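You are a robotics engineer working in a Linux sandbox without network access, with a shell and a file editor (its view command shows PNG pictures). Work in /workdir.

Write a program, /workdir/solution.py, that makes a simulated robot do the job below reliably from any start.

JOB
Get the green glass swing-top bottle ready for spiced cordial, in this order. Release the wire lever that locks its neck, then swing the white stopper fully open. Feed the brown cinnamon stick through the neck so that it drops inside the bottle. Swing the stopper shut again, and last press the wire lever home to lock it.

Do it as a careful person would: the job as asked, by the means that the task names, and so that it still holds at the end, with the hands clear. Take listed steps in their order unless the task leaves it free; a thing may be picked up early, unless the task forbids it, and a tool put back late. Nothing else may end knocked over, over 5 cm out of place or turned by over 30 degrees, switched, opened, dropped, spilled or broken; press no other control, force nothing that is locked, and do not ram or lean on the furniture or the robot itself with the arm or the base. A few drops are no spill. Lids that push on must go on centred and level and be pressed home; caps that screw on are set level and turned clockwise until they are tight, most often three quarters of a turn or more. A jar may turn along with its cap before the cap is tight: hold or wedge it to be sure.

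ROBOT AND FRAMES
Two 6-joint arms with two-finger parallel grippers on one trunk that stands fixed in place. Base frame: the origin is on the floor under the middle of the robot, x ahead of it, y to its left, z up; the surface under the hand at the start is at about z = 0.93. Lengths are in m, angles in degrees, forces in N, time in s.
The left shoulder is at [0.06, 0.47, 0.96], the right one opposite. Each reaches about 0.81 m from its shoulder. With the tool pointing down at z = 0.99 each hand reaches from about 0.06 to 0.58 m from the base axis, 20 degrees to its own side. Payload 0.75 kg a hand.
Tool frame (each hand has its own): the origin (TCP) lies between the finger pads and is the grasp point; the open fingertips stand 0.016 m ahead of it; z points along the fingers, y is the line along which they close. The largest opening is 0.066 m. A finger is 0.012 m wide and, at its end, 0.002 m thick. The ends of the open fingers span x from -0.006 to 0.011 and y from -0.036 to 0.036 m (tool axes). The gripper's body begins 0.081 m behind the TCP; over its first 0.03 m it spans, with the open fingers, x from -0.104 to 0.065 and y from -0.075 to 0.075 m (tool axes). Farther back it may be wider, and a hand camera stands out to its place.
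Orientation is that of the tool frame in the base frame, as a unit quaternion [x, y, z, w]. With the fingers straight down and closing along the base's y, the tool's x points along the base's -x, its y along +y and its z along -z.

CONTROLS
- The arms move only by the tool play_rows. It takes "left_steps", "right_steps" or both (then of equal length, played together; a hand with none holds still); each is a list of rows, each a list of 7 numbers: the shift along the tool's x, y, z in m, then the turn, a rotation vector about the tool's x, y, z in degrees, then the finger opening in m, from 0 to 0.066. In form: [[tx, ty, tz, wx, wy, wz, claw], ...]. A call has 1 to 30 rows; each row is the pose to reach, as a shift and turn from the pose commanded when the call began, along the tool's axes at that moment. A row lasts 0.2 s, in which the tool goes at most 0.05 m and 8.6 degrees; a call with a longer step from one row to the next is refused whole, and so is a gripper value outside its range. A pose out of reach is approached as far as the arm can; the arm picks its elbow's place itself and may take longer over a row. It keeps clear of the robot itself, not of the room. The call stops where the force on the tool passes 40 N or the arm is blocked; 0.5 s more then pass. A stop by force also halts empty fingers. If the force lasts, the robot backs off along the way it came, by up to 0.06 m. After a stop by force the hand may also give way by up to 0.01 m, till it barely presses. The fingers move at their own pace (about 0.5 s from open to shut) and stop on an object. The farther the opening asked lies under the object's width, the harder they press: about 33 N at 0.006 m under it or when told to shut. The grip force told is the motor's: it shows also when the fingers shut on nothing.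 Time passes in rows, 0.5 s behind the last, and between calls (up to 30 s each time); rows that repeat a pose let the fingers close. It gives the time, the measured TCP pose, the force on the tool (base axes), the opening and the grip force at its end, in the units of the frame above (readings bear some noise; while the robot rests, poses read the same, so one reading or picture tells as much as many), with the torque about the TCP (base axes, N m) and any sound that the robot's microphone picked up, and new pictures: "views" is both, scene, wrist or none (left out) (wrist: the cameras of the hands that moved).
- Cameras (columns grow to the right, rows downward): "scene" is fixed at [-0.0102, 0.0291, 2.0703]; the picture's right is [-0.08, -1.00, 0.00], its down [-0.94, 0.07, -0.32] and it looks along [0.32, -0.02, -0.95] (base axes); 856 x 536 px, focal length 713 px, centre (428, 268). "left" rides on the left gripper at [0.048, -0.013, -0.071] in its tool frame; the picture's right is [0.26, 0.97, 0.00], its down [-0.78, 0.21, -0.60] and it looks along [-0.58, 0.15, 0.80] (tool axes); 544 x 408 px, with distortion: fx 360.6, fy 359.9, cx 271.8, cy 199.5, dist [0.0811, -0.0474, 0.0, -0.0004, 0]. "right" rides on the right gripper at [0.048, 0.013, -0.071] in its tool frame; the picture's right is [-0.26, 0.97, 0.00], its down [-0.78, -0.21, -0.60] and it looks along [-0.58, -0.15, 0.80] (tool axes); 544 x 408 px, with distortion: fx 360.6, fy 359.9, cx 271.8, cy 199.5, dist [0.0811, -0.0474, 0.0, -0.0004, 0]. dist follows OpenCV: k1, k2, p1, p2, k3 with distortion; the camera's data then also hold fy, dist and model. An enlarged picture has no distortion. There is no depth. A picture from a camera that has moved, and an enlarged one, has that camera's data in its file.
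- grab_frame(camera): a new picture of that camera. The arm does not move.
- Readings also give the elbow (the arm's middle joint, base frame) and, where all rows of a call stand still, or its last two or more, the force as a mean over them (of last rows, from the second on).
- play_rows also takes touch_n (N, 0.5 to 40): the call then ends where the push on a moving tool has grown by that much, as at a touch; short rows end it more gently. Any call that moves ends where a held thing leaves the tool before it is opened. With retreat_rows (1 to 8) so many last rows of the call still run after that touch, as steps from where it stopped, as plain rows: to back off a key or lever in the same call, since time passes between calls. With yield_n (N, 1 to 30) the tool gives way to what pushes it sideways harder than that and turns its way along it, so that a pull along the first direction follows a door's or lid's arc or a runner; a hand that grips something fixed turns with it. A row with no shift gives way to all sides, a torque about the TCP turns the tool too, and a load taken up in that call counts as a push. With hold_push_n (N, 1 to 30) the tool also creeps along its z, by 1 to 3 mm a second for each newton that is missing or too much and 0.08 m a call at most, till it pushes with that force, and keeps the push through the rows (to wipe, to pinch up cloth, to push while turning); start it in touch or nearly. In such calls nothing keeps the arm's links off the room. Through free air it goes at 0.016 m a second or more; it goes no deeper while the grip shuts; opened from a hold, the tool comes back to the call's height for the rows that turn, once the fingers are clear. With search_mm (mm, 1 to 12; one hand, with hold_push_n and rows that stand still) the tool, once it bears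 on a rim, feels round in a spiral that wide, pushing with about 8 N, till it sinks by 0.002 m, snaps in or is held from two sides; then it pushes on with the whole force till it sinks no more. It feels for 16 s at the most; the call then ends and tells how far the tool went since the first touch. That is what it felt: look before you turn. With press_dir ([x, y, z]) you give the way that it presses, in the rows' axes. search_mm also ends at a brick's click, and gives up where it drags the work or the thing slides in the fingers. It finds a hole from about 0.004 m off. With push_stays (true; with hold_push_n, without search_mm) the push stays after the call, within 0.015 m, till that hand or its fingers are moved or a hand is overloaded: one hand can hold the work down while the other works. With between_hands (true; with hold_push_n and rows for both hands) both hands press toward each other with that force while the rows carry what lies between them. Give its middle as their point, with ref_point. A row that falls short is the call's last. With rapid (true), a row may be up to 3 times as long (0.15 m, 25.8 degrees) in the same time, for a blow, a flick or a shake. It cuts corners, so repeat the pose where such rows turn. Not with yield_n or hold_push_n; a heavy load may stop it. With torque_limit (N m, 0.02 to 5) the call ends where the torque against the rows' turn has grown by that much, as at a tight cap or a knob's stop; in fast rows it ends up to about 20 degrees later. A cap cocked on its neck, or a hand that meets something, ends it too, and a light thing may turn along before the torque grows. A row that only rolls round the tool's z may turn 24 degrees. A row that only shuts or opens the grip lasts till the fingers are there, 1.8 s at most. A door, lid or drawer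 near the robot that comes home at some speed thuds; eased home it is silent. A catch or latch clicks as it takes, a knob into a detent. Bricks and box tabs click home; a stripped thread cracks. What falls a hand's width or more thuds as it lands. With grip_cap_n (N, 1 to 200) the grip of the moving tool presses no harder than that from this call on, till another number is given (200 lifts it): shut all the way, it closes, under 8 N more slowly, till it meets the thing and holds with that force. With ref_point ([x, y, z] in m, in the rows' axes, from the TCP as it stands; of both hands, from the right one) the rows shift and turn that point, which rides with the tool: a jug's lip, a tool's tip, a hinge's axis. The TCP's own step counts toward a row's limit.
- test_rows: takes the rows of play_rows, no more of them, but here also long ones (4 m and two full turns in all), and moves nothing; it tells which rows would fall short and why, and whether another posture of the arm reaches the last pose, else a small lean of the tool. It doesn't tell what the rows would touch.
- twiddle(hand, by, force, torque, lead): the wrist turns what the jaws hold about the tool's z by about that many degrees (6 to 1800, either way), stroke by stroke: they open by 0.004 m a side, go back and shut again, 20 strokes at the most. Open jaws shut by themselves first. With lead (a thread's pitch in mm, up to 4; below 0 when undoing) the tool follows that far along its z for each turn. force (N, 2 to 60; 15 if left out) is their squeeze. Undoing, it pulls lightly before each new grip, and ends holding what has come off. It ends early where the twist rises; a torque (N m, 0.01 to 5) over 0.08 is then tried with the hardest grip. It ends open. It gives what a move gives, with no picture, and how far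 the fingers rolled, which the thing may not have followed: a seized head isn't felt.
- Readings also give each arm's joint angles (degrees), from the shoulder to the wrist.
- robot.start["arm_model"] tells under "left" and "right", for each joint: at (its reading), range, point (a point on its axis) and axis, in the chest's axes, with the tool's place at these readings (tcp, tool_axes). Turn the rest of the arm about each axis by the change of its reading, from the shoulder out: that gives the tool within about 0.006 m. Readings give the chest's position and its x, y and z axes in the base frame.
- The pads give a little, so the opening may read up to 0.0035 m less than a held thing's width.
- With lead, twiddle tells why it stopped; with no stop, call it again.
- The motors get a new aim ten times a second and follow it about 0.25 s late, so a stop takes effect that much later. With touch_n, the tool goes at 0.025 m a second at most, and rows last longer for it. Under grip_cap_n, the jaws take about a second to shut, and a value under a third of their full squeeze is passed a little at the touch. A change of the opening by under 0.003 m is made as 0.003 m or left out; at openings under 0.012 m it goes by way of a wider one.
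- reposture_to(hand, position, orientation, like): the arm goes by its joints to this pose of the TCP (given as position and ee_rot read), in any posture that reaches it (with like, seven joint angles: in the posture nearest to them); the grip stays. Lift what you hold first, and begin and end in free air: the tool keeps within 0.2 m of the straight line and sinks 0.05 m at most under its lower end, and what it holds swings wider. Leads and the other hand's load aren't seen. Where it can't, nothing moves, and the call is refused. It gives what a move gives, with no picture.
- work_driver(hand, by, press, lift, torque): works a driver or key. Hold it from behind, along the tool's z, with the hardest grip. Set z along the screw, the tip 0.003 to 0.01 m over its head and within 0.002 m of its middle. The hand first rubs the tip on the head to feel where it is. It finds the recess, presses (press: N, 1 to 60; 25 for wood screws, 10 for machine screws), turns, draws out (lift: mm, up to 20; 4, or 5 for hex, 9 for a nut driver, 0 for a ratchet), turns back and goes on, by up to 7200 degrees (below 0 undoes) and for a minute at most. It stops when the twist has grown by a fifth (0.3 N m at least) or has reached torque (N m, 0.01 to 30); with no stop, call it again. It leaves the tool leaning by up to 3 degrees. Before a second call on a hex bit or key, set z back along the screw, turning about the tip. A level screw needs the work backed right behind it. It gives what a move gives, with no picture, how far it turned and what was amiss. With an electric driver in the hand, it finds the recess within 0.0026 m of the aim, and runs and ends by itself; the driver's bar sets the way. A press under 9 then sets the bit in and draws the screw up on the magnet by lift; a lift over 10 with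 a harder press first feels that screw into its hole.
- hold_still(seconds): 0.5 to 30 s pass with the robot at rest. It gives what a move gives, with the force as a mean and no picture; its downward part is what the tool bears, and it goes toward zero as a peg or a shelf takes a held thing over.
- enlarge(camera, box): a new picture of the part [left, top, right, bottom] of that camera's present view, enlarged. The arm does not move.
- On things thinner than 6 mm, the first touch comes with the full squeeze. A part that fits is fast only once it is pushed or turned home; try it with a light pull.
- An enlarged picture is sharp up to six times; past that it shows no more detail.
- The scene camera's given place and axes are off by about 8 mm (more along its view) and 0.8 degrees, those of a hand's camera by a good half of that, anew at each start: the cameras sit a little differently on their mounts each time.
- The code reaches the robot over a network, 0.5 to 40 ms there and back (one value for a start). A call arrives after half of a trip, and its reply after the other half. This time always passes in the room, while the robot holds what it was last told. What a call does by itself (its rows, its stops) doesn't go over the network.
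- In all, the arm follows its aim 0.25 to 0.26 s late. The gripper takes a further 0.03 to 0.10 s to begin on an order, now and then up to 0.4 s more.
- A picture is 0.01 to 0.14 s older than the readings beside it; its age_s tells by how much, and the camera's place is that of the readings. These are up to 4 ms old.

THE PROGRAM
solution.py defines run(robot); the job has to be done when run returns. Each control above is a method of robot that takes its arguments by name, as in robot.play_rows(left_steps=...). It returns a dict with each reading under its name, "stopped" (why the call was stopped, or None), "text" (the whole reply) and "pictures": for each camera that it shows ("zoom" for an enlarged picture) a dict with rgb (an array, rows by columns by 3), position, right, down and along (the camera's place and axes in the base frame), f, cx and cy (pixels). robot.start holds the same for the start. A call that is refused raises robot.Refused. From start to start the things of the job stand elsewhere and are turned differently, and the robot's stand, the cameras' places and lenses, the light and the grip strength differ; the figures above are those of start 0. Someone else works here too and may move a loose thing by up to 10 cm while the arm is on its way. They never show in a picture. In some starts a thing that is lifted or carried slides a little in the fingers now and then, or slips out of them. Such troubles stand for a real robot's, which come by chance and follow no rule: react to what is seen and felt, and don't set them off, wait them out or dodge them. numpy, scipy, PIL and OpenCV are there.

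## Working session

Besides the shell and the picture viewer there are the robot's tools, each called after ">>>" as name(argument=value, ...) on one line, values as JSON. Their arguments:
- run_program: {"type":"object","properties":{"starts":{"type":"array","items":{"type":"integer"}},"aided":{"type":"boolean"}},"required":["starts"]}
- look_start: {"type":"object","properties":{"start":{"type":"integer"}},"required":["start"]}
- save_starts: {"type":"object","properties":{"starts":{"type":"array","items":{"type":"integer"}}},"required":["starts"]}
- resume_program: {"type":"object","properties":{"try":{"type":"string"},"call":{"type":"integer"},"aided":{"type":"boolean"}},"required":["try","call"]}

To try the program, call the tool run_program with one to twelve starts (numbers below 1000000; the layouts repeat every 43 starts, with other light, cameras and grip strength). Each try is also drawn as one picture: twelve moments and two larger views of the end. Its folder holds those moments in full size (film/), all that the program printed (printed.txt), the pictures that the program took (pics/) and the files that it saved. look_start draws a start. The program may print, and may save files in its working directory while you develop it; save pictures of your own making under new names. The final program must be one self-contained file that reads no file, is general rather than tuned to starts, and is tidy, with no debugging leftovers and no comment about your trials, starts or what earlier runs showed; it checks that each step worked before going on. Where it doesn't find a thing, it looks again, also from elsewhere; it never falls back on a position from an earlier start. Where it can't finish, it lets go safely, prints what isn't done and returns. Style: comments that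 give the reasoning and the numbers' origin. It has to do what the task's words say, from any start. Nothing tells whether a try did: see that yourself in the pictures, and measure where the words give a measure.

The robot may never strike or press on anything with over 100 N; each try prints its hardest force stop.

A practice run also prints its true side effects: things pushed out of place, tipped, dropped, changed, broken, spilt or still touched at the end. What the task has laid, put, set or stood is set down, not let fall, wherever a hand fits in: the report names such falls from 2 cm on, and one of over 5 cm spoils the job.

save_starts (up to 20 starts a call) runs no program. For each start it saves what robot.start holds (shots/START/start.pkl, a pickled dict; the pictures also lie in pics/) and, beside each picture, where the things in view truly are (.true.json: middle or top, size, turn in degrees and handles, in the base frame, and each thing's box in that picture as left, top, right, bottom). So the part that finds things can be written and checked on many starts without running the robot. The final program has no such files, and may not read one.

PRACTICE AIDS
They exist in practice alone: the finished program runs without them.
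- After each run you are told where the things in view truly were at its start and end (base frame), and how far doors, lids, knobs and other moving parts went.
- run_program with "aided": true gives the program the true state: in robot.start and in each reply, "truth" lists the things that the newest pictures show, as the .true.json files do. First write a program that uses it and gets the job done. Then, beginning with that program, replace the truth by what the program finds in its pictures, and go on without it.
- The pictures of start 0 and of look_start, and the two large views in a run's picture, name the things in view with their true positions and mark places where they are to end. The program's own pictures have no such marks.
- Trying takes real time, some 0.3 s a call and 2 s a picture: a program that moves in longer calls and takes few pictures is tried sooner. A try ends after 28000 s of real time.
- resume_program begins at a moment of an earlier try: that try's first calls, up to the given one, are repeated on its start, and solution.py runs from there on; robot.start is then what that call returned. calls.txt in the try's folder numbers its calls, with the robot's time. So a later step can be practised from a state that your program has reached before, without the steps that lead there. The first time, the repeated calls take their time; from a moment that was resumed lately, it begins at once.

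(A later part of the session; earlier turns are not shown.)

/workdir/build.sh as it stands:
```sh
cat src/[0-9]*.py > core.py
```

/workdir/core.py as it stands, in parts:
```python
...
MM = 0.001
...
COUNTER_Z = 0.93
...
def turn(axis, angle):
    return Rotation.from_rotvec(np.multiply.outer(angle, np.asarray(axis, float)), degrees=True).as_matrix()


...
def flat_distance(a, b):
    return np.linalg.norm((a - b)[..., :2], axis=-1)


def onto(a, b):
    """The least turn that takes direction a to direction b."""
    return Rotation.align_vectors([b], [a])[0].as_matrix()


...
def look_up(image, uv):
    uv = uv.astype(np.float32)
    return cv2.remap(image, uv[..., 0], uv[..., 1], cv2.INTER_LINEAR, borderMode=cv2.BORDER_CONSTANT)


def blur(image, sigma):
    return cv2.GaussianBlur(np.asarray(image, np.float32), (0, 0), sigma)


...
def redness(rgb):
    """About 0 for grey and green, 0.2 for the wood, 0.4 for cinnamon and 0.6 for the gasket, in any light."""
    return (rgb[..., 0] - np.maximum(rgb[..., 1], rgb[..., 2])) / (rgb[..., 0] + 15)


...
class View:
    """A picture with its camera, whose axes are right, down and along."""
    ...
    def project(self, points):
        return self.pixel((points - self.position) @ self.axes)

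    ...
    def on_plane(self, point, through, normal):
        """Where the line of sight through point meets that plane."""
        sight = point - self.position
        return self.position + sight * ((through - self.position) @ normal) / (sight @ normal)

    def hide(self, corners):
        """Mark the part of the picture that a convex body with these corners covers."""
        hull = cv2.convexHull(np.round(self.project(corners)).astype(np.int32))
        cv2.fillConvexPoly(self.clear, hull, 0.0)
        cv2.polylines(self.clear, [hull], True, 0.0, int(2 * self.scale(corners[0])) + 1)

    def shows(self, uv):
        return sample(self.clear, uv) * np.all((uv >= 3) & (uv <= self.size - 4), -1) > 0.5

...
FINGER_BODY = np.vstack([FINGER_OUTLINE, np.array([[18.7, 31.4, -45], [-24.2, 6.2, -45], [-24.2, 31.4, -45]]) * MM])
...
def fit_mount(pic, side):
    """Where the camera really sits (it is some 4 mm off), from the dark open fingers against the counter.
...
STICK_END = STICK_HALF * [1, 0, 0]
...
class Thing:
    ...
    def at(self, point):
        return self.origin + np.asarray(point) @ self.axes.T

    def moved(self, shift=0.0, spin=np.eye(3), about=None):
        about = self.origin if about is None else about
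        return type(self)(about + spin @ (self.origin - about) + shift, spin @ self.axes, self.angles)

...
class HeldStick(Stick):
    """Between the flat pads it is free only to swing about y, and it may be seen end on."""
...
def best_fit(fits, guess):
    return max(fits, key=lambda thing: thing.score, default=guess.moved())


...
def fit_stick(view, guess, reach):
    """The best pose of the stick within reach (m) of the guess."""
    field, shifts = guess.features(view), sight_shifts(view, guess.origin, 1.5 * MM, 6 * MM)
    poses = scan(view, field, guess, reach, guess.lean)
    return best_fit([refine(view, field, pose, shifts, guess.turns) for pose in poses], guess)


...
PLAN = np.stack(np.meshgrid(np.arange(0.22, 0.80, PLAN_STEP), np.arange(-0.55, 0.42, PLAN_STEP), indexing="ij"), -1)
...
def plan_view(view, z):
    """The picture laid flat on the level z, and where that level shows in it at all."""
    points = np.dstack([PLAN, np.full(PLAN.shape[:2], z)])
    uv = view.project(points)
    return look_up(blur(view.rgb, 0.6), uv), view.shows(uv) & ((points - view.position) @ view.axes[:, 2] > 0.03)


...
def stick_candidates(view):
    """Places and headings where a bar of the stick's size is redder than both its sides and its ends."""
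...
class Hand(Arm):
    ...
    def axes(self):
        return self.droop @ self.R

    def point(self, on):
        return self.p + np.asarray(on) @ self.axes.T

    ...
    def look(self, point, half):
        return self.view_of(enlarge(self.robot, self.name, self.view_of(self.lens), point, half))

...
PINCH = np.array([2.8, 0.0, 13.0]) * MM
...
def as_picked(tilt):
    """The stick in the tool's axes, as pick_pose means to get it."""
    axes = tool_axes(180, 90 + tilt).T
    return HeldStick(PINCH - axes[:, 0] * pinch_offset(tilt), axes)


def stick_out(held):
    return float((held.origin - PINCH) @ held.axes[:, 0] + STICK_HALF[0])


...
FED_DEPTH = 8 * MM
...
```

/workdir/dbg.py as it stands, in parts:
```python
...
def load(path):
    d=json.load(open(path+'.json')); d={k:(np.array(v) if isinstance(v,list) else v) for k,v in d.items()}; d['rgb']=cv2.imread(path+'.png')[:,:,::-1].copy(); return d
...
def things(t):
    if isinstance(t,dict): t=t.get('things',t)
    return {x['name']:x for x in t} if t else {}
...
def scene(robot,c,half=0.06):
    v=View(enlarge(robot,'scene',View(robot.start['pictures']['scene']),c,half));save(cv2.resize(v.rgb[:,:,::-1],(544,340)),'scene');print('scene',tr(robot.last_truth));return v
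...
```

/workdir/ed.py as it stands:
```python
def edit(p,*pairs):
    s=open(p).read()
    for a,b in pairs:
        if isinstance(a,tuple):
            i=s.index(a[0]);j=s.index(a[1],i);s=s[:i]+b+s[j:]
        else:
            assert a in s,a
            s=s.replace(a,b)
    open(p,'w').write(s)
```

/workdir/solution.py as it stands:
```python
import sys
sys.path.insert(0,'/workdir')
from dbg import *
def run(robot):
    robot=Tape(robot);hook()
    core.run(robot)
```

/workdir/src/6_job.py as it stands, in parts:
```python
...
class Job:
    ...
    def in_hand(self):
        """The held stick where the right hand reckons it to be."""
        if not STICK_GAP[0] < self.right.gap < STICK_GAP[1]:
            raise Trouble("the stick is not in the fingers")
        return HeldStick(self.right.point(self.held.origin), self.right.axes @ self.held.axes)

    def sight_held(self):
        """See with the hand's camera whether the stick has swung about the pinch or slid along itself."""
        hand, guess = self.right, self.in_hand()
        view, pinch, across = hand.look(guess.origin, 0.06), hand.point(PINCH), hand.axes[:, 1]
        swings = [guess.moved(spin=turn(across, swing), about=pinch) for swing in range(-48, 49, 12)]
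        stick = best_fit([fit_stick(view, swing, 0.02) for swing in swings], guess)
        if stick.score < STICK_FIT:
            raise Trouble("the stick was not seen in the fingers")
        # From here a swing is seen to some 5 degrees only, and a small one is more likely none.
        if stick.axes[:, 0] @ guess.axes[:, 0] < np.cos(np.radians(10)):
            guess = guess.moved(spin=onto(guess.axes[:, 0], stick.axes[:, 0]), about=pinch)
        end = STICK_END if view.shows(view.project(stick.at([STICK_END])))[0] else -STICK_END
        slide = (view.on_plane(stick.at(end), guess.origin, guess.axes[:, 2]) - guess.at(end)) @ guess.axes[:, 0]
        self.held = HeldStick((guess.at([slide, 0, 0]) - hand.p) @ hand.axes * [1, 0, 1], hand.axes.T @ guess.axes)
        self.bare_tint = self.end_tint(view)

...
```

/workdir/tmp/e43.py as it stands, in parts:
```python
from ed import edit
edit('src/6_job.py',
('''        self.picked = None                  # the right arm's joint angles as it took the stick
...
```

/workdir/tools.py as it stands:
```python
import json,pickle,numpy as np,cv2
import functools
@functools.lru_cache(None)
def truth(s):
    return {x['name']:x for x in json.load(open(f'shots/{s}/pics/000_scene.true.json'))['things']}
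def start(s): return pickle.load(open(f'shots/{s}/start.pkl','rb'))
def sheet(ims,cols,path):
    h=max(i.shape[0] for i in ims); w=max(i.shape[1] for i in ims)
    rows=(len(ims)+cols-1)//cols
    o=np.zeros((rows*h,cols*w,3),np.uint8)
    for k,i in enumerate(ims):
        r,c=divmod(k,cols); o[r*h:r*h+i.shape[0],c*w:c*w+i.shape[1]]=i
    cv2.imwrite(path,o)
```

>>> run_program(starts=[2030], aided=true)

```text
start 2030: the program ran to its end; ended at 514 s after 310 calls; force stops 0; side effects: none; picture: runs/042_start2030/film.png
truly, at the start (base frame, m): apple bottle wire lever middle [0.485, 0.087, 1.107], turned to -0.0 degrees (shut 0.0, open 60.0); apple bottle stopper middle [0.493, 0.071, 1.142], turned to -0.0 degrees (shut 0.0, open 130.0); cinnamon stick middle [0.502, -0.36, 0.934], turned -170.0 degrees; apple bottle middle [0.493, 0.072, 1.032], turned -153.0 degrees; coffee mill crank middle [0.71, -0.556, 1.119], turned to -0.0 degrees (shut 0.0, open 360.0); pistachio middle [0.674, 0.466, 0.941], turned -148.0 degrees; grey bowl middle [0.685, 0.447, 0.962], turned 0.0 degrees; pistachio middle [0.676, 0.434, 0.941], turned -33.0 degrees; pistachio middle [0.685, 0.481, 0.943], turned 116.0 degrees; pistachio middle [0.686, 0.447, 0.941], turned 92.0 degrees; pistachio middle [0.684, 0.419, 0.942], turned 30.0 degrees; dip bowl middle [0.655, 0.645, 0.96], turned 0.0 degrees; grounds cup middle [0.686, -0.5, 0.967], turned -90.0 degrees; coffee mill middle [0.71, -0.5, 1.011], turned -90.0 degrees; pistachio middle [0.693, 0.46, 0.941], turned 145.0 degrees
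truly, at the end (base frame, m): apple bottle wire lever middle [0.489, 0.081, 1.107], turned to -0.0 degrees (shut 0.0, open 60.0); apple bottle stopper middle [0.496, 0.066, 1.142], turned to -0.0 degrees (shut 0.0, open 130.0); cinnamon stick middle [0.503, 0.075, 0.968], turned -37.0 degrees; apple bottle middle [0.496, 0.066, 1.032], turned -156.0 degrees; coffee mill crank middle [0.71, -0.556, 1.119], turned to -0.0 degrees (shut 0.0, open 360.0); pistachio middle [0.674, 0.466, 0.941], turned -148.0 degrees; pistachio middle [0.676, 0.434, 0.941], turned -33.0 degrees; grey bowl middle [0.685, 0.447, 0.962], turned 0.0 degrees; pistachio middle [0.685, 0.481, 0.943], turned 116.0 degrees; pistachio middle [0.686, 0.447, 0.941], turned 92.0 degrees; pistachio middle [0.684, 0.419, 0.942], turned 30.0 degrees; dip bowl middle [0.655, 0.645, 0.96], turned 0.0 degrees; grounds cup middle [0.686, -0.5, 0.967], turned -90.0 degrees; pistachio middle [0.693, 0.46, 0.941], turned 145.0 degrees; coffee mill middle [0.71, -0.5, 1.011], turned -90.0 degrees; pistachio middle [0.694, 0.433, 0.942], turned 19.0 degrees
truly, parts that move: apple bottle wire lever turns from 0 (shut) to 60 (open) degrees: -0 at the start, -0 to 60 on the way, -0 at the end; apple bottle stopper turns from 0 (shut) to 130 (open) degrees: -0 at the start, -0 to 130 on the way, -0 at the end; coffee mill crank turns from 0 (shut) to 360 (open) degrees: -0 at the start, -0 to -0 on the way, -0 at the end; drawer unit top drawer slides from 0 (shut) to 400 (open) mm: 0 at the start, 0 to 0 on the way, 0 at the end; baking cabinet top drawer slides from 0 (shut) to 400 (open) mm: 0 at the start, 0 to 0 on the way, 0 at the end
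Done.
```

```bash
cd /workdir && cp core.py solution.py && cut -c1-190 runs/042_start2030/log.txt | sed -n '/feed_stick/,/shut_stopper/p'
```

```text
#139 feed_stick
#139 pick_stick
#139 choose_pick
#143 find_stick
#145 v47 d [ 0 -6 -1] [ 500 -374  933] tilt [1.1 0. ] psi 100 =0.64 |  [ 502 -360  934] y100 t0
#145 reach_stick 
#149 v48 d [ 1 17  0] [ 501 -357  934] tilt [-3.   0.1] psi -79 =0.65 |  [ 502 -360  934] y100 t0
#151 v49 d [ 0 -2  1] [ 501 -359  935] tilt [-2.1 -0.5] psi -79 =0.65 |  [ 502 -360  934] y100 t0
#162 v50 d [5 1 3] [ 425    9 1141] tilt [-2.8 -1.4] psi -30 L59 S130 =0.50 |  L60 S130 [ 421   11 1033] y-28 t0
#164 v51 d [-2 -2  0] [ 425    7 1139] tilt [ 0.3 -0.5] psi -30 L59 S130 =0.47 |  L60 S130 [ 421   11 1033] y-28 t0
#166 v52 d [-1 -1  1] [ 424    7 1139] tilt [-0.4  0.1] psi -31 L59 S130 =0.45 |  L60 S130 [ 421   11 1033] y-28 t0
#167 v53 d [1 4 0] [ 444  -31 1149] tilt [  5.1 -57.1] psi -134 =0.67 |  [ 440  -35 1146] y96 t92
#167    held [-3.2 -0.  13. ] [ 1. -0.  0.] out 29.0 end [ 18.5 -42.2 -25.3] mid [ 19. -42.  10.] [ 19. -46.   9.] b=0.32
#168 enter_mouth  0.0
#171 v54 d [1 4 0] [ 425   11 1188] tilt [  4.1 -57.1] psi -114 =0.66 |  [ 421    8 1184] y95 t92
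#171    held [-3.2  0.  13. ] [ 1. -0.  0.] out 29.0 end [-0.2  0.3 12.9] mid [-0.  0. 48.] [ 0. -3. 47.] b=0.34
#172 v55 d [ 0 -3  1] [ 424    3 1188] tilt [  3.7 -57.2] psi 60 =0.62 |  [ 421    7 1188] y95 t92
#172    held [-3.2  0.  13. ] [ 1. -0.  0.] out 29.0 end [ 0.2 -2.5 12.9] mid [ 0. -3. 48.] [ 0. -4. 51.] b=0.57
#175 v56 d [1 2 0] [ 424   11 1180] tilt [  4.  -57.2] psi 128 =0.66 |  [ 421   10 1177] y95 t92
#175    held [-3.1  0.  13. ] [ 1. -0.  0.] out 29.1 end [-0.3 -0.7  5.7] mid [-0. -1. 41.] [ 0. -1. 40.] b=0.31
#176 v57 d [0 1 1] [ 423    9 1181] tilt [  3.7 -57.2] psi 55 =0.67 |  [ 421   10 1178] y95 t92
#176    held [-3.1  0.  13. ] [ 1. -0.  0.] out 29.1 end [-0.   0.5  5.7] mid [ 0.  0. 41.] [ 0. -1. 41.] b=0.58
#180 v58 d [-1 -2  0] [ 423    6 1139] tilt [0.4 1. ] psi -31 L59 S129 =0.44 |  L59 S130 [ 421   11 1033] y-28 t0
#181 drop_stick
#182 heard  thud
#190 v59 d [-3  8 -4] [383   2 930] tilt [-1.4  0.2] psi 67 =0.12 |  [421  12 969] y95 t90
#191 v60 d [ 0  2 -3] [756 -92 931] tilt [ 0.5 -1.6] psi 113 =0.06 |  [421  12 969] y95 t90
#192 v61 d [-1 13 -1] [755  55 933] tilt [0.6 0.4] psi 112 =0.06 |  [421  12 969] y95 t90
#193 v62 d [ 0  7 -2] [756   5 932] tilt [ 0.3 -0.5] psi 111 =0.06 |  [421  12 969] y95 t90
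#193 shut_stopper
```

```bash
cd /workdir && sed -n '/^class Hand/,$p' src/4_arm.py | head -120; sed -n '/def pinch_offset/,/^def pick_pose/p' src/5_poses.py; grep -n "def stick_choices" -A50 src/5_poses.py
```

```text
class Hand(Arm):
    """An arm with its camera.

    The readings are off by some millimetres and degrees, differently for each arm and posture. So each
    hand keeps its own idea of where the bottle is, and of how its tool droops from the reading."""

    def __init__(self, robot, name):
        super().__init__(robot, name)
        self.droop, self.bottle = np.eye(3), None
        self.lens, self.mount = robot.start["pictures"][name], nominal_mount(self.inward)
        self.calibrated = False
        self.calibrate(self.lens)

    @property
    def axes(self):
        return self.droop @ self.R

    def point(self, on):
        return self.p + np.asarray(on) @ self.axes.T

    def pose_for(self, point, R, on=TIP):
        """The reading at which the tool's point `on` is at point, with the tool's true axes R."""
        return point - R @ on, self.droop.T @ R

    def calibrate(self, pic):
        mount, share = fit_mount(pic, self.inward)
        if share > 0.7:
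            self.mount, self.calibrated = mount, True

    def grab(self):
        return self.robot.grab_frame(camera=self.name)["pictures"][self.name]

    def view_of(self, pic):
        view = View(pic, self.point(self.mount[0]), self.axes @ self.mount[1])
        for side in (-1, 1):
            view.hide(self.point((FINGER_BODY + [0, self.gap / 2, 0]) * [1, side, 1]))
        return view

    def look(self, point, half):
        return self.view_of(enlarge(self.robot, self.name, self.view_of(self.lens), point, half))

    def tuck(self, bend):
        super().tuck(bend)
        if not self.calibrated and self.gap > FULL_GAP - MM:
            self.calibrate(self.grab())

    def turn_wrist_over(self, bend):
        super().turn_wrist_over(bend)
        self.droop = np.eye(3)


def pinch_offset(tilt):
    """How far from its middle the stick is pinched, toward the end that goes in first.

    That leaves 29 mm standing out, as much as the camera sees; or more, if the tilt
    means that the fingers will point upward and so have their thick part near the lip."""
    return (6 + 0.25 * tilt) * MM


def pick_pose(hand, stick, tilt, lean, up=0.0):
231:def stick_choices(right, stick):
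232-    return pick_choices(right, stick) + fetch_choices(right, stick)
233-
234-
235-def best_pick(right, choices, bottle, margin):
236-    """The first choice that keeps clear of the bottle and from which the stick can be fed."""
237-    for pick in choices:
238-        if (all(clearance(right, pick_pose(right, *pick[1:4], up), bottle) > margin for up in (0.0, 0.07))
239-                and (pick.how != "lift" or feed_side(right, bottle, as_picked(pick.tilt)) is not None)):
240-            return pick
241-    return None
242-
243-
244-def work_stands(left, right, places):
245-    """The bottle as it would stand for the work at each of the places where it can."""
246-    facings = [work_facing(left, right, place) for place in places]
247-    return [Bottle(place, turn(UP, facing)) for place, facing in zip(places, facings) if facing is not None]
248-
249-
250-def roomy_stand(right, stick, stands):
251-    """The best of these that leaves room to get at the stick, or None.
252-
253-    That room should cover what the scene camera and the two arms may be off: up to 2 cm each."""
254-    choices = stick_choices(right, stick)
255-    for margin in (0.05, 0.03, 0.015):
256-        least, best = np.inf, None
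257-        for stand in stands:
258-            cost = flat_distance(stand.origin, BEST_PLACE) / 0.04
259-            pick = best_pick(right, choices, stand, margin) if cost < least else None
260-            if pick is not None and cost + pick.cost < least:
261-                least, best = cost + pick.cost, stand
262-        if best is not None:
263-            return best
264-    return None
265-
266-
267-def parking(right, stick, stand):
268-    """A place to the left of that stand at which the bottle leaves room to draw the stick away."""
269-    choices = fetch_choices(right, stick)
270-    for shift in np.arange(0.1, 0.3, 0.03):
271-        parked = stand.moved([0, shift, 0])
272-        if best_pick(right, choices, parked, 0.05) is not None:
273-            return parked
274-    raise Trouble("the stick lies where the right hand cannot get at it")
```

```bash
cd /workdir && cat > tmp/held2.py <<'EOF'
from dbg import *
d='runs/041_start2030/pics/'
mount,share=fit_mount(load(d+'000_right'),1);print(mount[0],share)
def vw(n,gap):
    v=View(load(d+f'{n:03d}_zoom'),mount[0],mount[1])
    for s in(-1,1): v.hide((FINGER_BODY+[0,gap/2,0])*[1,s,1])
    return v
for seq in ((172,178),(243,246),(334,340,346)):
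 for gap in (0.0062,0.0075,0.0088):
  for tilt in (-3,0,3,6,10,15,20):
   guess=as_picked(tilt);o=''
   for a in seq:
    view=vw(a,gap)
    sw=[guess.moved(spin=turn([0,1,0],s),about=PINCH) for s in range(-48,49,12)]
    fits=[fit_stick(view,s,0.02) for s in sw]
    stick=best_fit(fits,guess)
    ang=np.degrees(np.arcsin(stick.axes[2,0]))
    if stick.axes[:, 0] @ guess.axes[:, 0] < np.cos(np.radians(10)):
        guess = guess.moved(spin=onto(guess.axes[:, 0], stick.axes[:, 0]), about=PINCH)
    end = STICK_END if view.shows(view.project(stick.at([STICK_END])))[0] else -STICK_END
    slide = (view.on_plane(stick.at(end), guess.origin, guess.axes[:, 2]) - guess.at(end)) @ guess.axes[:, 0]
    guess=HeldStick(guess.at([slide,0,0])*[1,0,1],guess.axes)
    uv = view.project(guess.at(STICK_END - np.outer(np.linspace(1.5 * MM, FED_DEPTH, 9), [1, 0, 0])))
    o+=f' | {a} s{stick.score:.2f} ang{ang:.0f} end{int(np.sign(end[0]))} out{stick_out(guess)*1000:.1f} pitch{guess.axes[2,0]:.2f} shows{view.shows(uv).sum()}'
   print(gap,tilt,o)
EOF
PYTHONPATH=.:$PYTHONPATH python tmp/held2.py
```

```text
[ 0.0419  0.0173 -0.0678] 0.9393939393939394
0.0062 -3  | 172 s0.71 ang-2 end1 out29.4 pitch-0.05 shows9 | 178 s0.73 ang2 end-1 out44.0 pitch-0.05 shows0
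0.0062 0  | 172 s0.71 ang-3 end1 out29.1 pitch-0.00 shows9 | 178 s0.71 ang1 end1 out29.3 pitch-0.00 shows9
0.0062 3  | 172 s0.71 ang-2 end1 out29.1 pitch0.05 shows9 | 178 s0.71 ang-2 end1 out29.0 pitch0.05 shows9
0.0062 6  | 172 s0.71 ang-2 end1 out29.0 pitch0.10 shows9 | 178 s0.71 ang1 end-1 out46.9 pitch0.10 shows0
0.0062 10  | 172 s0.71 ang-4 end1 out29.4 pitch-0.06 shows9 | 178 s0.74 ang-13 end1 out29.1 pitch-0.06 shows9
0.0062 15  | 172 s0.71 ang-2 end1 out29.4 pitch-0.04 shows9 | 178 s0.74 ang2 end-1 out44.5 pitch-0.04 shows0
0.0062 20  | 172 s0.71 ang-2 end1 out29.3 pitch-0.03 shows9 | 178 s0.74 ang-12 end1 out30.4 pitch-0.22 shows9
0.0075 -3  | 172 s0.71 ang-1 end1 out29.5 pitch-0.05 shows9 | 178 s0.73 ang3 end-1 out44.1 pitch-0.05 shows0
0.0075 0  | 172 s0.71 ang-3 end1 out29.1 pitch-0.00 shows9 | 178 s0.71 ang-2 end1 out29.1 pitch-0.00 shows9
0.0075 3  | 172 s0.71 ang-3 end1 out29.0 pitch0.05 shows9 | 178 s0.71 ang-2 end1 out29.0 pitch0.05 shows9
0.0075 6  | 172 s0.71 ang-2 end1 out29.0 pitch0.10 shows9 | 178 s0.73 ang1 end-1 out46.9 pitch0.10 shows0
0.0075 10  | 172 s0.71 ang-4 end1 out29.4 pitch-0.06 shows9 | 178 s0.74 ang-13 end1 out29.1 pitch-0.06 shows9
0.0075 15  | 172 s0.71 ang-2 end1 out29.4 pitch-0.03 shows9 | 178 s0.74 ang-13 end1 out30.5 pitch-0.22 shows9
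0.0075 20  | 172 s0.71 ang-1 end1 out29.3 pitch-0.02 shows9 | 178 s0.71 ang-1 end1 out29.3 pitch-0.02 shows9
0.0088 -3  | 172 s0.70 ang-1 end1 out29.5 pitch-0.05 shows9 | 178 s0.70 ang-0 end1 out29.4 pitch-0.05 shows9
0.0088 0  | 172 s0.71 ang-3 end1 out29.1 pitch-0.00 shows9 | 178 s0.71 ang0 end1 out29.2 pitch-0.00 shows9
0.0088 3  | 172 s0.71 ang-3 end1 out29.0 pitch0.05 shows9 | 178 s0.70 ang1 end1 out29.1 pitch0.05 shows9
0.0088 6  | 172 s0.71 ang-4 end1 out29.4 pitch-0.07 shows9 | 178 s0.73 ang-14 end1 out29.2 pitch-0.07 shows9
0.0088 10  | 172 s0.71 ang-4 end1 out29.4 pitch-0.06 shows9 | 178 s0.72 ang-13 end1 out29.1 pitch-0.06 shows9
0.0088 15  | 172 s0.70 ang-3 end1 out29.4 pitch-0.05 shows9 | 178 s0.73 ang1 end-1 out44.3 pitch-0.05 shows0
0.0088 20  | 172 s0.70 ang-2 end1 out29.3 pitch-0.04 shows9 | 178 s0.72 ang1 end-1 out44.5 pitch-0.04 shows0
0.0062 -3  | 243 s0.70 ang-1 end1 out29.3 pitch-0.05 shows9 | 246 s0.73 ang3 end-1 out44.0 pitch-0.05 shows0
0.0062 0  | 243 s0.70 ang1 end1 out29.1 pitch-0.00 shows9 | 246 s0.73 ang3 end-1 out45.1 pitch-0.00 shows0
0.0062 3  | 243 s0.70 ang-2 end1 out28.8 pitch0.05 shows9 | 246 s0.70 ang-0 end-1 out46.0 pitch0.05 shows0
0.0062 6  | 243 s0.70 ang-2 end1 out28.7 pitch0.10 shows9 | 246 s0.73 ang1 end-1 out46.8 pitch0.10 shows0
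0.0062 10  | 243 s0.72 ang3 end-1 out47.8 pitch0.17 shows0 | 246 s0.73 ang5 end-1 out48.1 pitch0.17 shows0
0.0062 15  | 243 s0.69 ang-2 end1 out29.1 pitch-0.04 shows9 | 246 s0.74 ang2 end-1 out44.5 pitch-0.04 shows0
0.0062 20  | 243 s0.69 ang-1 end1 out29.1 pitch-0.01 shows9 | 246 s0.71 ang-0 end1 out29.1 pitch-0.01 shows9
0.0075 -3  | 243 s0.69 ang-1 end1 out29.2 pitch-0.05 shows9 | 246 s0.72 ang3 end-1 out44.1 pitch-0.05 shows0
0.0075 0  | 243 s0.69 ang0 end1 out29.1 pitch-0.00 shows9 | 246 s0.70 ang1 end1 out29.1 pitch-0.00 shows9
0.0075 3  | 243 s0.69 ang-2 end1 out28.8 pitch0.05 shows9 | 246 s0.70 ang-1 end-1 out45.6 pitch0.05 shows0
0.0075 6  | 243 s0.69 ang-0 end1 out28.9 pitch0.10 shows9 | 246 s0.71 ang1 end-1 out46.8 pitch0.10 shows0
0.0075 10  | 243 s0.69 ang-1 end1 out29.0 pitch-0.01 shows9 | 246 s0.71 ang-5 end-1 out45.4 pitch-0.01 shows0
0.0075 15  | 243 s0.69 ang-2 end1 out29.1 pitch-0.03 shows9 | 246 s0.72 ang-12 end1 out30.3 pitch-0.21 shows9
0.0075 20  | 243 s0.70 ang-1 end1 out29.1 pitch-0.01 shows9 | 246 s0.70 ang-9 end1 out28.8 pitch-0.01 shows9
0.0088 -3  | 243 s0.70 ang-1 end1 out29.3 pitch-0.05 shows9 | 246 s0.69 ang-0 end1 out29.2 pitch-0.05 shows9
0.0088 0  | 243 s0.69 ang4 end-1 out45.2 pitch-0.00 shows0 | 246 s0.72 ang-2 end-1 out45.7 pitch-0.00 shows0
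0.0088 3  | 243 s0.69 ang-4 end1 out28.9 pitch0.05 shows9 | 246 s0.71 ang6 end-1 out46.3 pitch0.05 shows0
0.0088 6  | 243 s0.69 ang-1 end1 out28.8 pitch0.10 shows9 | 246 s0.69 ang-1 end1 out28.8 pitch0.10 shows9
0.0088 10  | 243 s0.69 ang-0 end1 out29.0 pitch-0.01 shows9 | 246 s0.71 ang2 end-1 out45.1 pitch-0.01 shows0
0.0088 15  | 243 s0.69 ang-4 end1 out29.3 pitch-0.06 shows9 | 246 s0.72 ang-14 end1 out30.5 pitch-0.24 shows9
0.0088 20  | 243 s0.69 ang-1 end1 out29.1 pitch-0.01 shows9 | 246 s0.69 ang1 end1 out29.1 pitch-0.01 shows9
0.0062 -3  | 334 s0.68 ang-2 end1 out28.3 pitch-0.05 shows9 | 340 s0.69 ang-0 end1 out28.3 pitch-0.05 shows9 | 346 s0.69 ang-2 end1 out28.2 pitch-0.05 shows9
0.0062 0  | 334 s0.68 ang1 end1 out28.0 pitch-0.00 shows9 | 340 s0.68 ang1 end1 out28.1 pitch-0.00 shows9 | 346 s0.69 ang-3 end1 out27.9 pitch-0.00 shows9
0.0062 3  | 334 s0.68 ang1 end1 out27.9 pitch0.05 shows9 | 340 s0.69 ang1 end1 out27.9 pitch0.05 shows9 | 346 s0.70 ang-3 end1 out27.8 pitch0.05 shows9
0.0062 6  | 334 s0.68 ang-3 end1 out27.7 pitch0.10 shows9 | 340 s0.68 ang2 end1 out27.8 pitch0.10 shows9 | 346 s0.70 ang-2 end1 out27.7 pitch0.10 shows9
0.0062 10  | 334 s0.68 ang-2 end1 out28.2 pitch-0.03 shows9 | 340 s0.69 ang-1 end1 out28.1 pitch-0.03 shows9 | 346 s0.71 ang-2 end1 out28.1 pitch-0.03 shows9
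0.0062 15  | 334 s0.68 ang-5 end1 out28.3 pitch-0.08 shows9 | 340 s0.69 ang-2 end1 out28.4 pitch-0.08 shows9 | 346 s0.71 ang-2 end1 out28.4 pitch-0.08 shows9
0.0062 20  | 334 s0.68 ang2 end-1 out45.4 pitch0.03 shows0 | 340 s0.71 ang-1 end-1 out46.3 pitch0.03 shows0 | 346 s0.71 ang6 end-1 out46.0 pitch0.03 shows0
0.0075 -3  | 334 s0.68 ang-3 end1 out28.2 pitch-0.05 shows9 | 340 s0.69 ang-1 end1 out28.3 pitch-0.05 shows9 | 346 s0.69 ang-1 end1 out28.3 pitch-0.05 shows9
0.0075 0  | 334 s0.67 ang1 end1 out28.1 pitch-0.00 shows9 | 340 s0.68 ang0 end1 out28.0 pitch-0.00 shows9 | 346 s0.69 ang-4 end1 out27.9 pitch-0.00 shows9
0.0075 3  | 334 s0.68 ang-3 end1 out27.9 pitch0.05 shows9 | 340 s0.68 ang1 end1 out27.9 pitch0.05 shows9 | 346 s0.69 ang-3 end1 out27.8 pitch0.05 shows9
0.0075 6  | 334 s0.68 ang-2 end1 out27.8 pitch0.10 shows9 | 340 s0.69 ang-1 end1 out27.8 pitch0.10 shows9 | 346 s0.69 ang-2 end1 out27.7 pitch0.10 shows9
0.0075 10  | 334 s0.67 ang-2 end1 out28.2 pitch-0.03 shows9 | 340 s0.69 ang-1 end1 out28.2 pitch-0.03 shows9 | 346 s0.71 ang-7 end1 out28.0 pitch-0.03 shows9
0.0075 15  | 334 s0.68 ang-4 end1 out28.3 pitch-0.07 shows9 | 340 s0.70 ang-13 end1 out28.0 pitch-0.07 shows9 | 346 s0.72 ang-14 end1 out29.5 pitch-0.24 shows9
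0.0075 20  | 334 s0.68 ang-2 end1 out28.2 pitch-0.04 shows9 | 340 s0.69 ang-10 end1 out27.9 pitch-0.04 shows9 | 346 s0.71 ang-7 end1 out28.0 pitch-0.04 shows9
0.0088 -3  | 334 s0.68 ang-2 end1 out28.3 pitch-0.05 shows9 | 340 s0.68 ang-0 end1 out28.3 pitch-0.05 shows9 | 346 s0.69 ang-4 end1 out28.1 pitch-0.05 shows9
0.0088 0  | 334 s0.68 ang-2 end1 out28.0 pitch-0.00 shows9 | 340 s0.68 ang1 end1 out28.1 pitch-0.00 shows9 | 346 s0.69 ang-4 end1 out27.9 pitch-0.00 shows9
0.0088 3  | 334 s0.68 ang-3 end1 out27.8 pitch0.05 shows9 | 340 s0.68 ang1 end1 out27.9 pitch0.05 shows9 | 346 s0.69 ang-2 end1 out27.9 pitch0.05 shows9
0.0088 6  | 334 s0.68 ang-3 end1 out27.7 pitch0.10 shows9 | 340 s0.68 ang-0 end1 out27.8 pitch0.10 shows9 | 346 s0.69 ang-1 end1 out27.8 pitch0.10 shows9
0.0088 10  | 334 s0.68 ang-4 end1 out28.3 pitch-0.07 shows9 | 340 s0.69 ang-14 end1 out28.0 pitch-0.07 shows9 | 346 s0.71 ang-8 end1 out28.1 pitch-0.07 shows9
0.0088 15  | 334 s0.68 ang-3 end1 out28.2 pitch-0.05 shows9 | 340 s0.69 ang-1 end1 out28.3 pitch-0.05 shows9 | 346 s0.71 ang-7 end1 out28.1 pitch-0.05 shows9
0.0088 20  | 334 s0.68 ang-4 end1 out28.3 pitch-0.07 shows9 | 340 s0.69 ang-14 end1 out28.0 pitch-0.07 shows9 | 346 s0.71 ang-8 end1 out28.1 pitch-0.07 shows9
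```

```bash
cd /workdir && sed -n '/^def best_fit/,/^def fit_bottle/p;/^def scan/,/^def refine/p;/^def refine/,/^def /p' src/2_bottle.py | head -150
cat > tmp/held3.py <<'EOF'
from dbg import *
d='runs/041_start2030/pics/'
mount,share=fit_mount(load(d+'000_right'),1)
def vw(n,gap,cut):
    v=View(load(d+f'{n:03d}_zoom'),mount[0],mount[1])
    for s in(-1,1): v.hide((FINGER_BODY+[0,gap/2,0])*[1,s,1])
    return v
for a in (172,178,243,246,334,340,346):
  for tilt in (-3,0,6):
    view=vw(a,0.0075,0);o=''
    for back in (0,4,8,12):
      guess=as_picked(tilt);guess=HeldStick(guess.at([(29-back)*MM-stick_out(guess),0,0]),guess.axes)
      sw=[guess.moved(spin=turn([0,1,0],s),about=PINCH) for s in range(-48,49,12)]
      stick=best_fit([fit_stick(view,s,0.02) for s in sw],guess)
      near=fit_stick(view,guess,0.003)
      f=lambda s:f"{s.score:.2f} {view.shows(view.project(s.at([STICK_END,-STICK_END]))).astype(int)} v{view.project(s.at(STICK_END))[1]:.0f}"
      o+=f' |{back}: {f(stick)} n {f(near)}'
    print(a,tilt,o)
EOF
PYTHONPATH=.:$PYTHONPATH python tmp/held3.py
```

```text
def refine(view, field, first, shifts, turns, swings=()):
    """Cross-entropy search for the best pose, on less and less blurred features.

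    How far it may be from the first: shifts (three vectors), turns about its own axes, swings of its hinges."""
    rng, count = np.random.default_rng(0), 6 + len(swings)
    mean, cover, thing = np.zeros(count), np.eye(count), first

    def poses(x):
        axes = first.axes @ Rotation.from_rotvec(x[:, 3:6] * turns, degrees=True).as_matrix()
        return first.origin + x[:, :3] @ shifts, axes, first.angles + x[:, 6:] * swings

    for width, rounds in ((0.8, 5), (0.4, 5), (0.2, 7)):
        blurred, parts = blur(field, max(width * view.scale(first.origin), 0.6)), thing.outlines(view)
        for _ in range(rounds):
            x = mean + rng.standard_normal((300, count)) @ np.linalg.cholesky(cover + 0.02 ** 2 * np.eye(count)).T
            origins, axes, angles = poses(x)
            score = scores(view, blurred, thing, parts, origins, axes, angles - thing.angles) - 0.5 * (x ** 2).sum(1)
            best = x[np.argsort(-score)[:30]]
            cover = 0.35 * cover + 0.65 * (best - mean).T @ (best - mean) / len(best)
            mean = best.mean(0)
        thing = type(first)(*(v[0] for v in poses(mean[None])))
    thing.score = rate(view, blurred, thing)
    return thing


def rate(view, field, thing):
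def scan(view, field, guess, reach, lean):
    """Slide the outlines over the picture at several distances and leans; gives the best few poses."""
    px, middle, sight = view.scale(guess.origin), view.project(guess.origin), guess.origin - view.position
    # At 1.3 pixels a millimetre, with a margin: the thing's origin may lie outside the picture.
    shrink, half, margin = min(1.0, 1.3 / px), 90, 40
    small = blur(cv2.resize(field, None, fx=shrink, fy=shrink, interpolation=cv2.INTER_AREA), 0.8)
    small = np.pad(small, [(margin, margin)] * 2 + [(0, 0)])
    at = (np.stack(np.indices(small.shape[:2])[::-1], -1) - margin + 0.5) / shrink - 0.5
    parts = guess.outlines(view.boundless())
    points, wanted = (np.vstack([part[k] for part in parts]) for k in (0, 1))
    near = np.linalg.norm(points, axis=1) < 65 * MM
    # Distances go in steps of 5 %, which move the farthest wire by about its own width.
    most = min(0.7 * reach / view.depth(guess.origin), 0.35)
    tried, maps = [], []
    for stretch in np.linspace(-most, most, 2 * int(most / 0.05 + 0.8) + 1) if most > 0.03 else (0.0,):
        for roll in (-lean, 0, lean) if lean > 2.5 else (0,):
            tried.append(guess.moved(sight * stretch, turn(unit(sight), roll)))
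            uv = (view.project(tried[-1].at(points[near])) - middle) * shrink + half
            uv = np.round(uv).astype(int).clip(0, 2 * half)
            stencil = np.zeros((2 * half + 1, 2 * half + 1, field.shape[2]), np.float32)
            np.add.at(stencil, (uv[:, 1], uv[:, 0]), wanted[near])
            maps.append(sum(cv2.filter2D(small[..., k], -1, stencil[..., k], borderType=cv2.BORDER_CONSTANT)
                            for k in range(field.shape[2])))
    score = np.where(np.linalg.norm(at - middle, axis=-1) < reach / MM * px, np.max(maps, 0), -np.inf)
    found, best = [], score.max()
    while len(found) < 3 and score.max() > max(0.75 * best, 0):
        k = np.unravel_index(score.argmax(), score.shape)
        pose = tried[np.argmax([m[k] for m in maps])]
        found.append(pose.moved(view.position + view.ray(at[k]) * view.depth(pose.origin) - pose.origin))
        found[-1].score = score[k]
        score[np.linalg.norm(at - at[k], axis=-1) < 3 * px] = -np.inf
    return found


def best_fit(fits, guess):
def best_fit(fits, guess):
    return max(fits, key=lambda thing: thing.score, default=guess.moved())
    return max(fits, key=lambda thing: thing.score, default=guess.moved())




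def fit_bottle(view, guess, reach, lean, swings, twist=0):
def fit_bottle(view, guess, reach, lean, swings, twist=0):
    """The best pose within reach (m) of the guess; with twist, turned from it by up to that angle."""
    field = guess.features(view)
    spread = sight_shifts(view, guess.origin, 1.2 * MM, min(0.4 * reach, 5 * MM)), (lean, lean, 3.0), swings
    # Shut, all but the wires is round, so the scan finds the place even where the facing is wrong.
    spins = range(-twist, twist, 30) if twist and guess.stopper > 30 else [0]
    poses = [pose for spin in spins for pose in scan(view, field, guess.moved(spin=turn(UP, spin)), reach, lean)]
    fits = [refine(view, field, pose, *spread) for pose in sorted(poses, key=lambda pose: -pose.score)[:4]]
    if twist and fits:
        bottle, blurred = best_fit(fits, guess), blur(field, 0.8 * view.scale(guess.origin))
        turned = [bottle.moved(spin=turn(bottle.axes[:, 2], angle)) for angle in range(-twist, twist, 5)]
        score = np.array([rate(view, blurred, pose) for pose in turned])
        score[(score < np.roll(score, 1)) | (score < np.roll(score, -1))] = -np.inf
        fits += [refine(view, field, turned[k], *spread) for k in np.argsort(-score)[:4]]
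    return best_fit(fits, guess)


def fit_stick(view, guess, reach):
    """The best pose of the stick within reach (m) of the guess."""
    field, shifts = guess.features(view), sight_shifts(view, guess.origin, 1.5 * MM, 6 * MM)
    poses = scan(view, field, guess, reach, guess.lean)
    return best_fit([refine(view, field, pose, shifts, guess.turns) for pose in poses], guess)


172 -3  |0: 0.70 [1 1] v15 n 0.70 [1 1] v15 |4: 0.71 [1 1] v15 n 0.68 [1 1] v15 |8: 0.70 [1 1] v14 n 0.68 [1 1] v15 |12: 0.70 [1 1] v15 n 0.42 [1 0] v61
172 0  |0: 0.71 [1 1] v15 n 0.68 [1 1] v15 |4: 0.71 [1 1] v15 n 0.68 [1 1] v15 |8: 0.71 [1 1] v15 n 0.67 [1 0] v15 |12: 0.70 [1 1] v15 n 0.43 [1 0] v61
172 6  |0: 0.71 [1 1] v14 n 0.70 [1 1] v14 |4: 0.71 [1 1] v14 n 0.68 [1 1] v15 |8: 0.70 [1 1] v15 n 0.67 [1 0] v15 |12: 0.70 [1 1] v15 n 0.42 [1 0] v60
178 -3  |0: 0.73 [0 1] v-64 n 0.71 [1 1] v15 |4: 0.72 [0 1] v-57 n 0.70 [1 0] v15 |8: 0.71 [1 1] v15 n 0.69 [1 0] v15 |12: 0.70 [1 1] v15 n 0.46 [1 0] v54
178 0  |0: 0.71 [1 1] v15 n 0.71 [1 1] v15 |4: 0.71 [1 1] v15 n 0.69 [1 0] v15 |8: 0.70 [1 1] v15 n 0.69 [1 0] v15 |12: 0.70 [1 1] v15 n 0.47 [1 0] v53
178 6  |0: 0.73 [0 1] v-58 n 0.69 [1 1] v14 |4: 0.71 [1 1] v15 n 0.69 [1 0] v15 |8: 0.71 [1 1] v15 n 0.69 [1 0] v15 |12: 0.71 [1 1] v15 n 0.46 [1 0] v54
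243 -3  |0: 0.69 [1 1] v15 n 0.69 [1 1] v16 |4: 0.69 [1 1] v15 n 0.69 [1 1] v16 |8: 0.69 [1 1] v16 n 0.66 [1 0] v16 |12: 0.69 [1 1] v15 n 0.40 [1 0] v63
243 0  |0: 0.69 [1 1] v15 n 0.69 [1 1] v16 |4: 0.69 [1 1] v16 n 0.67 [1 1] v16 |8: 0.69 [1 1] v16 n 0.67 [1 1] v16 |12: 0.69 [1 1] v15 n 0.42 [1 0] v55
243 6  |0: 0.69 [1 1] v16 n 0.68 [1 1] v15 |4: 0.69 [1 1] v16 n 0.67 [1 1] v15 |8: 0.69 [1 1] v16 n 0.67 [1 1] v16 |12: 0.69 [1 1] v16 n 0.41 [1 0] v54
246 -3  |0: 0.72 [0 1] v-66 n 0.69 [1 0] v15 |4: 0.71 [0 1] v-59 n 0.69 [1 0] v16 |8: 0.70 [1 1] v15 n 0.69 [1 1] v16 |12: 0.69 [1 1] v15 n 0.43 [1 0] v53
246 0  |0: 0.70 [1 1] v15 n 0.70 [1 1] v15 |4: 0.70 [1 1] v15 n 0.69 [1 1] v15 |8: 0.69 [1 1] v15 n 0.67 [1 0] v16 |12: 0.69 [1 1] v15 n 0.43 [1 0] v53
246 6  |0: 0.72 [0 1] v-60 n 0.69 [1 1] v15 |4: 0.71 [0 1] v-53 n 0.69 [1 1] v15 |8: 0.70 [1 1] v15 n 0.67 [1 0] v16 |12: 0.69 [1 1] v15 n 0.41 [1 0] v55
334 -3  |0: 0.68 [1 1] v21 n 0.67 [1 1] v21 |4: 0.67 [1 1] v21 n 0.67 [1 0] v21 |8: 0.67 [1 1] v22 n 0.67 [1 0] v21 |12: 0.67 [1 1] v20 n 0.40 [1 0] v67
334 0  |0: 0.67 [1 1] v21 n 0.67 [1 1] v21 |4: 0.68 [1 1] v22 n 0.67 [1 1] v21 |8: 0.67 [1 1] v22 n 0.66 [1 0] v21 |12: 0.68 [1 1] v22 n 0.45 [1 0] v49
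334 6  |0: 0.67 [1 1] v22 n 0.66 [1 1] v20 |4: 0.67 [1 1] v22 n 0.66 [1 0] v21 |8: 0.68 [1 1] v21 n 0.66 [1 0] v21 |12: 0.67 [1 1] v22 n 0.45 [1 0] v49
340 -3  |0: 0.69 [0 1] v-64 n 0.68 [1 1] v21 |4: 0.68 [1 1] v21 n 0.68 [1 0] v22 |8: 0.68 [1 1] v21 n 0.68 [1 1] v21 |12: 0.68 [1 1] v21 n 0.43 [1 0] v58
340 0  |0: 0.68 [1 1] v21 n 0.68 [1 1] v21 |4: 0.68 [1 1] v21 n 0.67 [1 1] v21 |8: 0.68 [1 1] v21 n 0.66 [1 0] v21 |12: 0.68 [1 1] v21 n 0.44 [1 0] v53
340 6  |0: 0.69 [1 1] v21 n 0.68 [1 1] v21 |4: 0.69 [1 1] v21 n 0.67 [1 1] v21 |8: 0.68 [1 1] v21 n 0.66 [1 0] v21 |12: 0.68 [1 1] v21 n 0.41 [1 0] v57
346 -3  |0: 0.69 [1 1] v21 n 0.69 [1 1] v21 |4: 0.69 [1 1] v21 n 0.68 [1 0] v21 |8: 0.69 [1 1] v21 n 0.67 [1 0] v21 |12: 0.69 [1 1] v21 n 0.43 [1 0] v62
346 0  |0: 0.69 [1 0] v22 n 0.69 [1 1] v21 |4: 0.69 [1 1] v21 n 0.68 [1 0] v21 |8: 0.69 [1 0] v21 n 0.67 [1 0] v21 |12: 0.69 [1 0] v21 n 0.45 [1 0] v54
346 6  |0: 0.69 [1 0] v22 n 0.68 [1 1] v20 |4: 0.69 [1 1] v21 n 0.67 [1 0] v21 |8: 0.69 [1 1] v21 n 0.67 [1 0] v21 |12: 0.69 [1 1] v21 n 0.41 [1 0] v61
```

```bash
cd /workdir && cat > tmp/e44.py <<'EOF'
from ed import edit
edit('src/6_job.py',
('''        hand, guess = self.right, self.in_hand()
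        view, pinch, across = hand.look(guess.origin, 0.06), hand.point(PINCH), hand.axes[:, 1]
        swings = [guess.moved(spin=turn(across, swing), about=pinch) for swing in range(-48, 49, 12)]
        stick = best_fit([fit_stick(view, swing, 0.02) for swing in swings], guess)
''','''        def leads_in_sight(stick):
            return view.shows(view.project(stick.at([STICK_END])))[0]

        hand, guess = self.right, self.in_hand()
        view, pinch, across = hand.look(guess.origin, 0.06), hand.point(PINCH), hand.axes[:, 1]
        swings = [guess.moved(spin=turn(across, swing), about=pinch) for swing in range(-48, 49, 12)]
        fits = [fit_stick(view, guess, 0.003)] + [fit_stick(view, swing, 0.02) for swing in swings]
        # An outline that runs out of the picture can fit 0.04 better by chance; after a real slide, 0.25 better.
        stick = max(fits, key=lambda fit: fit.score + 0.1 * leads_in_sight(fit))
'''),
('''        end = STICK_END if view.shows(view.project(stick.at([STICK_END])))[0] else -STICK_END
''','''        end = STICK_END if leads_in_sight(stick) else -STICK_END
'''))
EOF
PYTHONPATH=.:$PYTHONPATH python tmp/e44.py && sh build.sh && ls shots | wc -l && ls shots/$(ls shots | head -1) shots/$(ls shots | head -1)/pics
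cat > tmp/lit.py <<'EOF'
from dbg import *
def measure(view,st):
    rgb=blur(view.rgb,1.0)
    def of(xs,ys):
        uv=view.project(st.at(np.array(list(itertools.product(xs,ys,[0])))*MM))
        return np.median(look_up(rgb,uv[None])[0],0)
    m,b,e=np.arange(-2,3,2),np.arange(-28,29,4),np.arange(46,53,3)
    return of(b,m),np.array([of(b,m+12),of(b,m-12),of(e,m),of(-e,m)])
def counter(view):
    rgb,seen=plan_view(view,COUNTER_Z)
    return np.median(rgb[seen&(PLAN[...,0]>0.36)&(PLAN[...,0]<0.62)],0)
rows=[]
for d in sorted(glob.glob('shots/*')):
    p=glob.glob(d+'/pics/*scene.png')[0][:-4]
    view=View(load(p));T=things(json.load(open(p+'.true.json')))
    if 'cinnamon stick' not in T: print(d,'none');continue
    c=np.array(T['cinnamon stick']['centre'])
    cands=[g for g in stick_candidates(view) if flat_distance(g.origin,c)<0.04]
    if not cands: print(d,'nocand');continue
    body,around=measure(view,cands[0]);C=counter(view)
    rows.append((around[:2,0].max()/C[0],around[:2,0].min()/C[0],np.median(around[:,0])/C[0],around[:2,0].max()/body[0],around[:2,1].min()/body[1],redness(around[:2]).min(),redness(body),C[0]))
rows=np.array(rows);print(len(rows));print('min',rows.min(0));print('med',np.median(rows,0));print('max',rows.max(0))
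d='runs/041_start2033/pics/'
view=View(load(d+'189_scene'));C=counter(view);print(C)
for g in stick_candidates(view):
    body,around=measure(view,g);print(g.origin,round(g.facing),body,around[:,0],around[:2,0].max()/C[0],around[:2,0].min()/C[0],np.median(around[:,0])/C[0],around[:2,0].max()/body[0],around[:2,1].min()/body[1],redness(around),redness(body))
EOF
PYTHONPATH=.:$PYTHONPATH python tmp/lit.py
```

```text
60
shots/0:
pics
start.pkl

shots/0/pics:
000_left.json
000_left.png
000_left.true.json
000_right.json
000_right.png
000_right.true.json
000_scene.json
000_scene.png
000_scene.true.json
60
min [ 0.711   0.6076  0.7479  0.9407  1.0437  0.0783  0.2563 92.9765]
med [  0.9494   0.8616   0.9783   1.1219   1.3959   0.1353   0.3265 116.9936]
max [  1.113    1.0104   1.1189   1.5137   1.7711   0.2254   0.3675 155.8285]
[113.0357  87.9079  72.3067]
[ 0.74  -0.468  0.934] 53 [51.8186 31.1388 14.7606] [20.3113 23.6437 25.745  29.3102] 0.20916988 0.17968938 0.21846499 0.456278 0.423878 [0.2014 0.2188 0.1443 0.1271] 0.30949092
[ 0.658 -0.514  0.934] 142 [34.6944 21.9176 19.3564] [88.8821 18.4019 45.5933 57.5757] 0.78631884 0.16279757 0.45635557 2.5618594 0.55824673 [0.1418 0.1706 0.1042 0.0127] 0.25710765
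[0.314 0.35  0.934] 105 [141.1987 106.0174  78.7164] [126.2181  59.6698 124.1294  42.6273] 1.1166216 0.5278843 0.8130135 0.8939043 0.44274616 [ 0.1414  0.1705  0.0111 -0.1715] 0.22523448
[0.726 0.318 0.934] 112 [77.4554 58.3948 48.8134] [74.1754 80.8491 58.6108 61.7053] 0.7152522 0.6562116 0.6010517 1.0438144 0.9988278 [ 0.1777  0.22   -0.1777 -0.0936] 0.20616016
```

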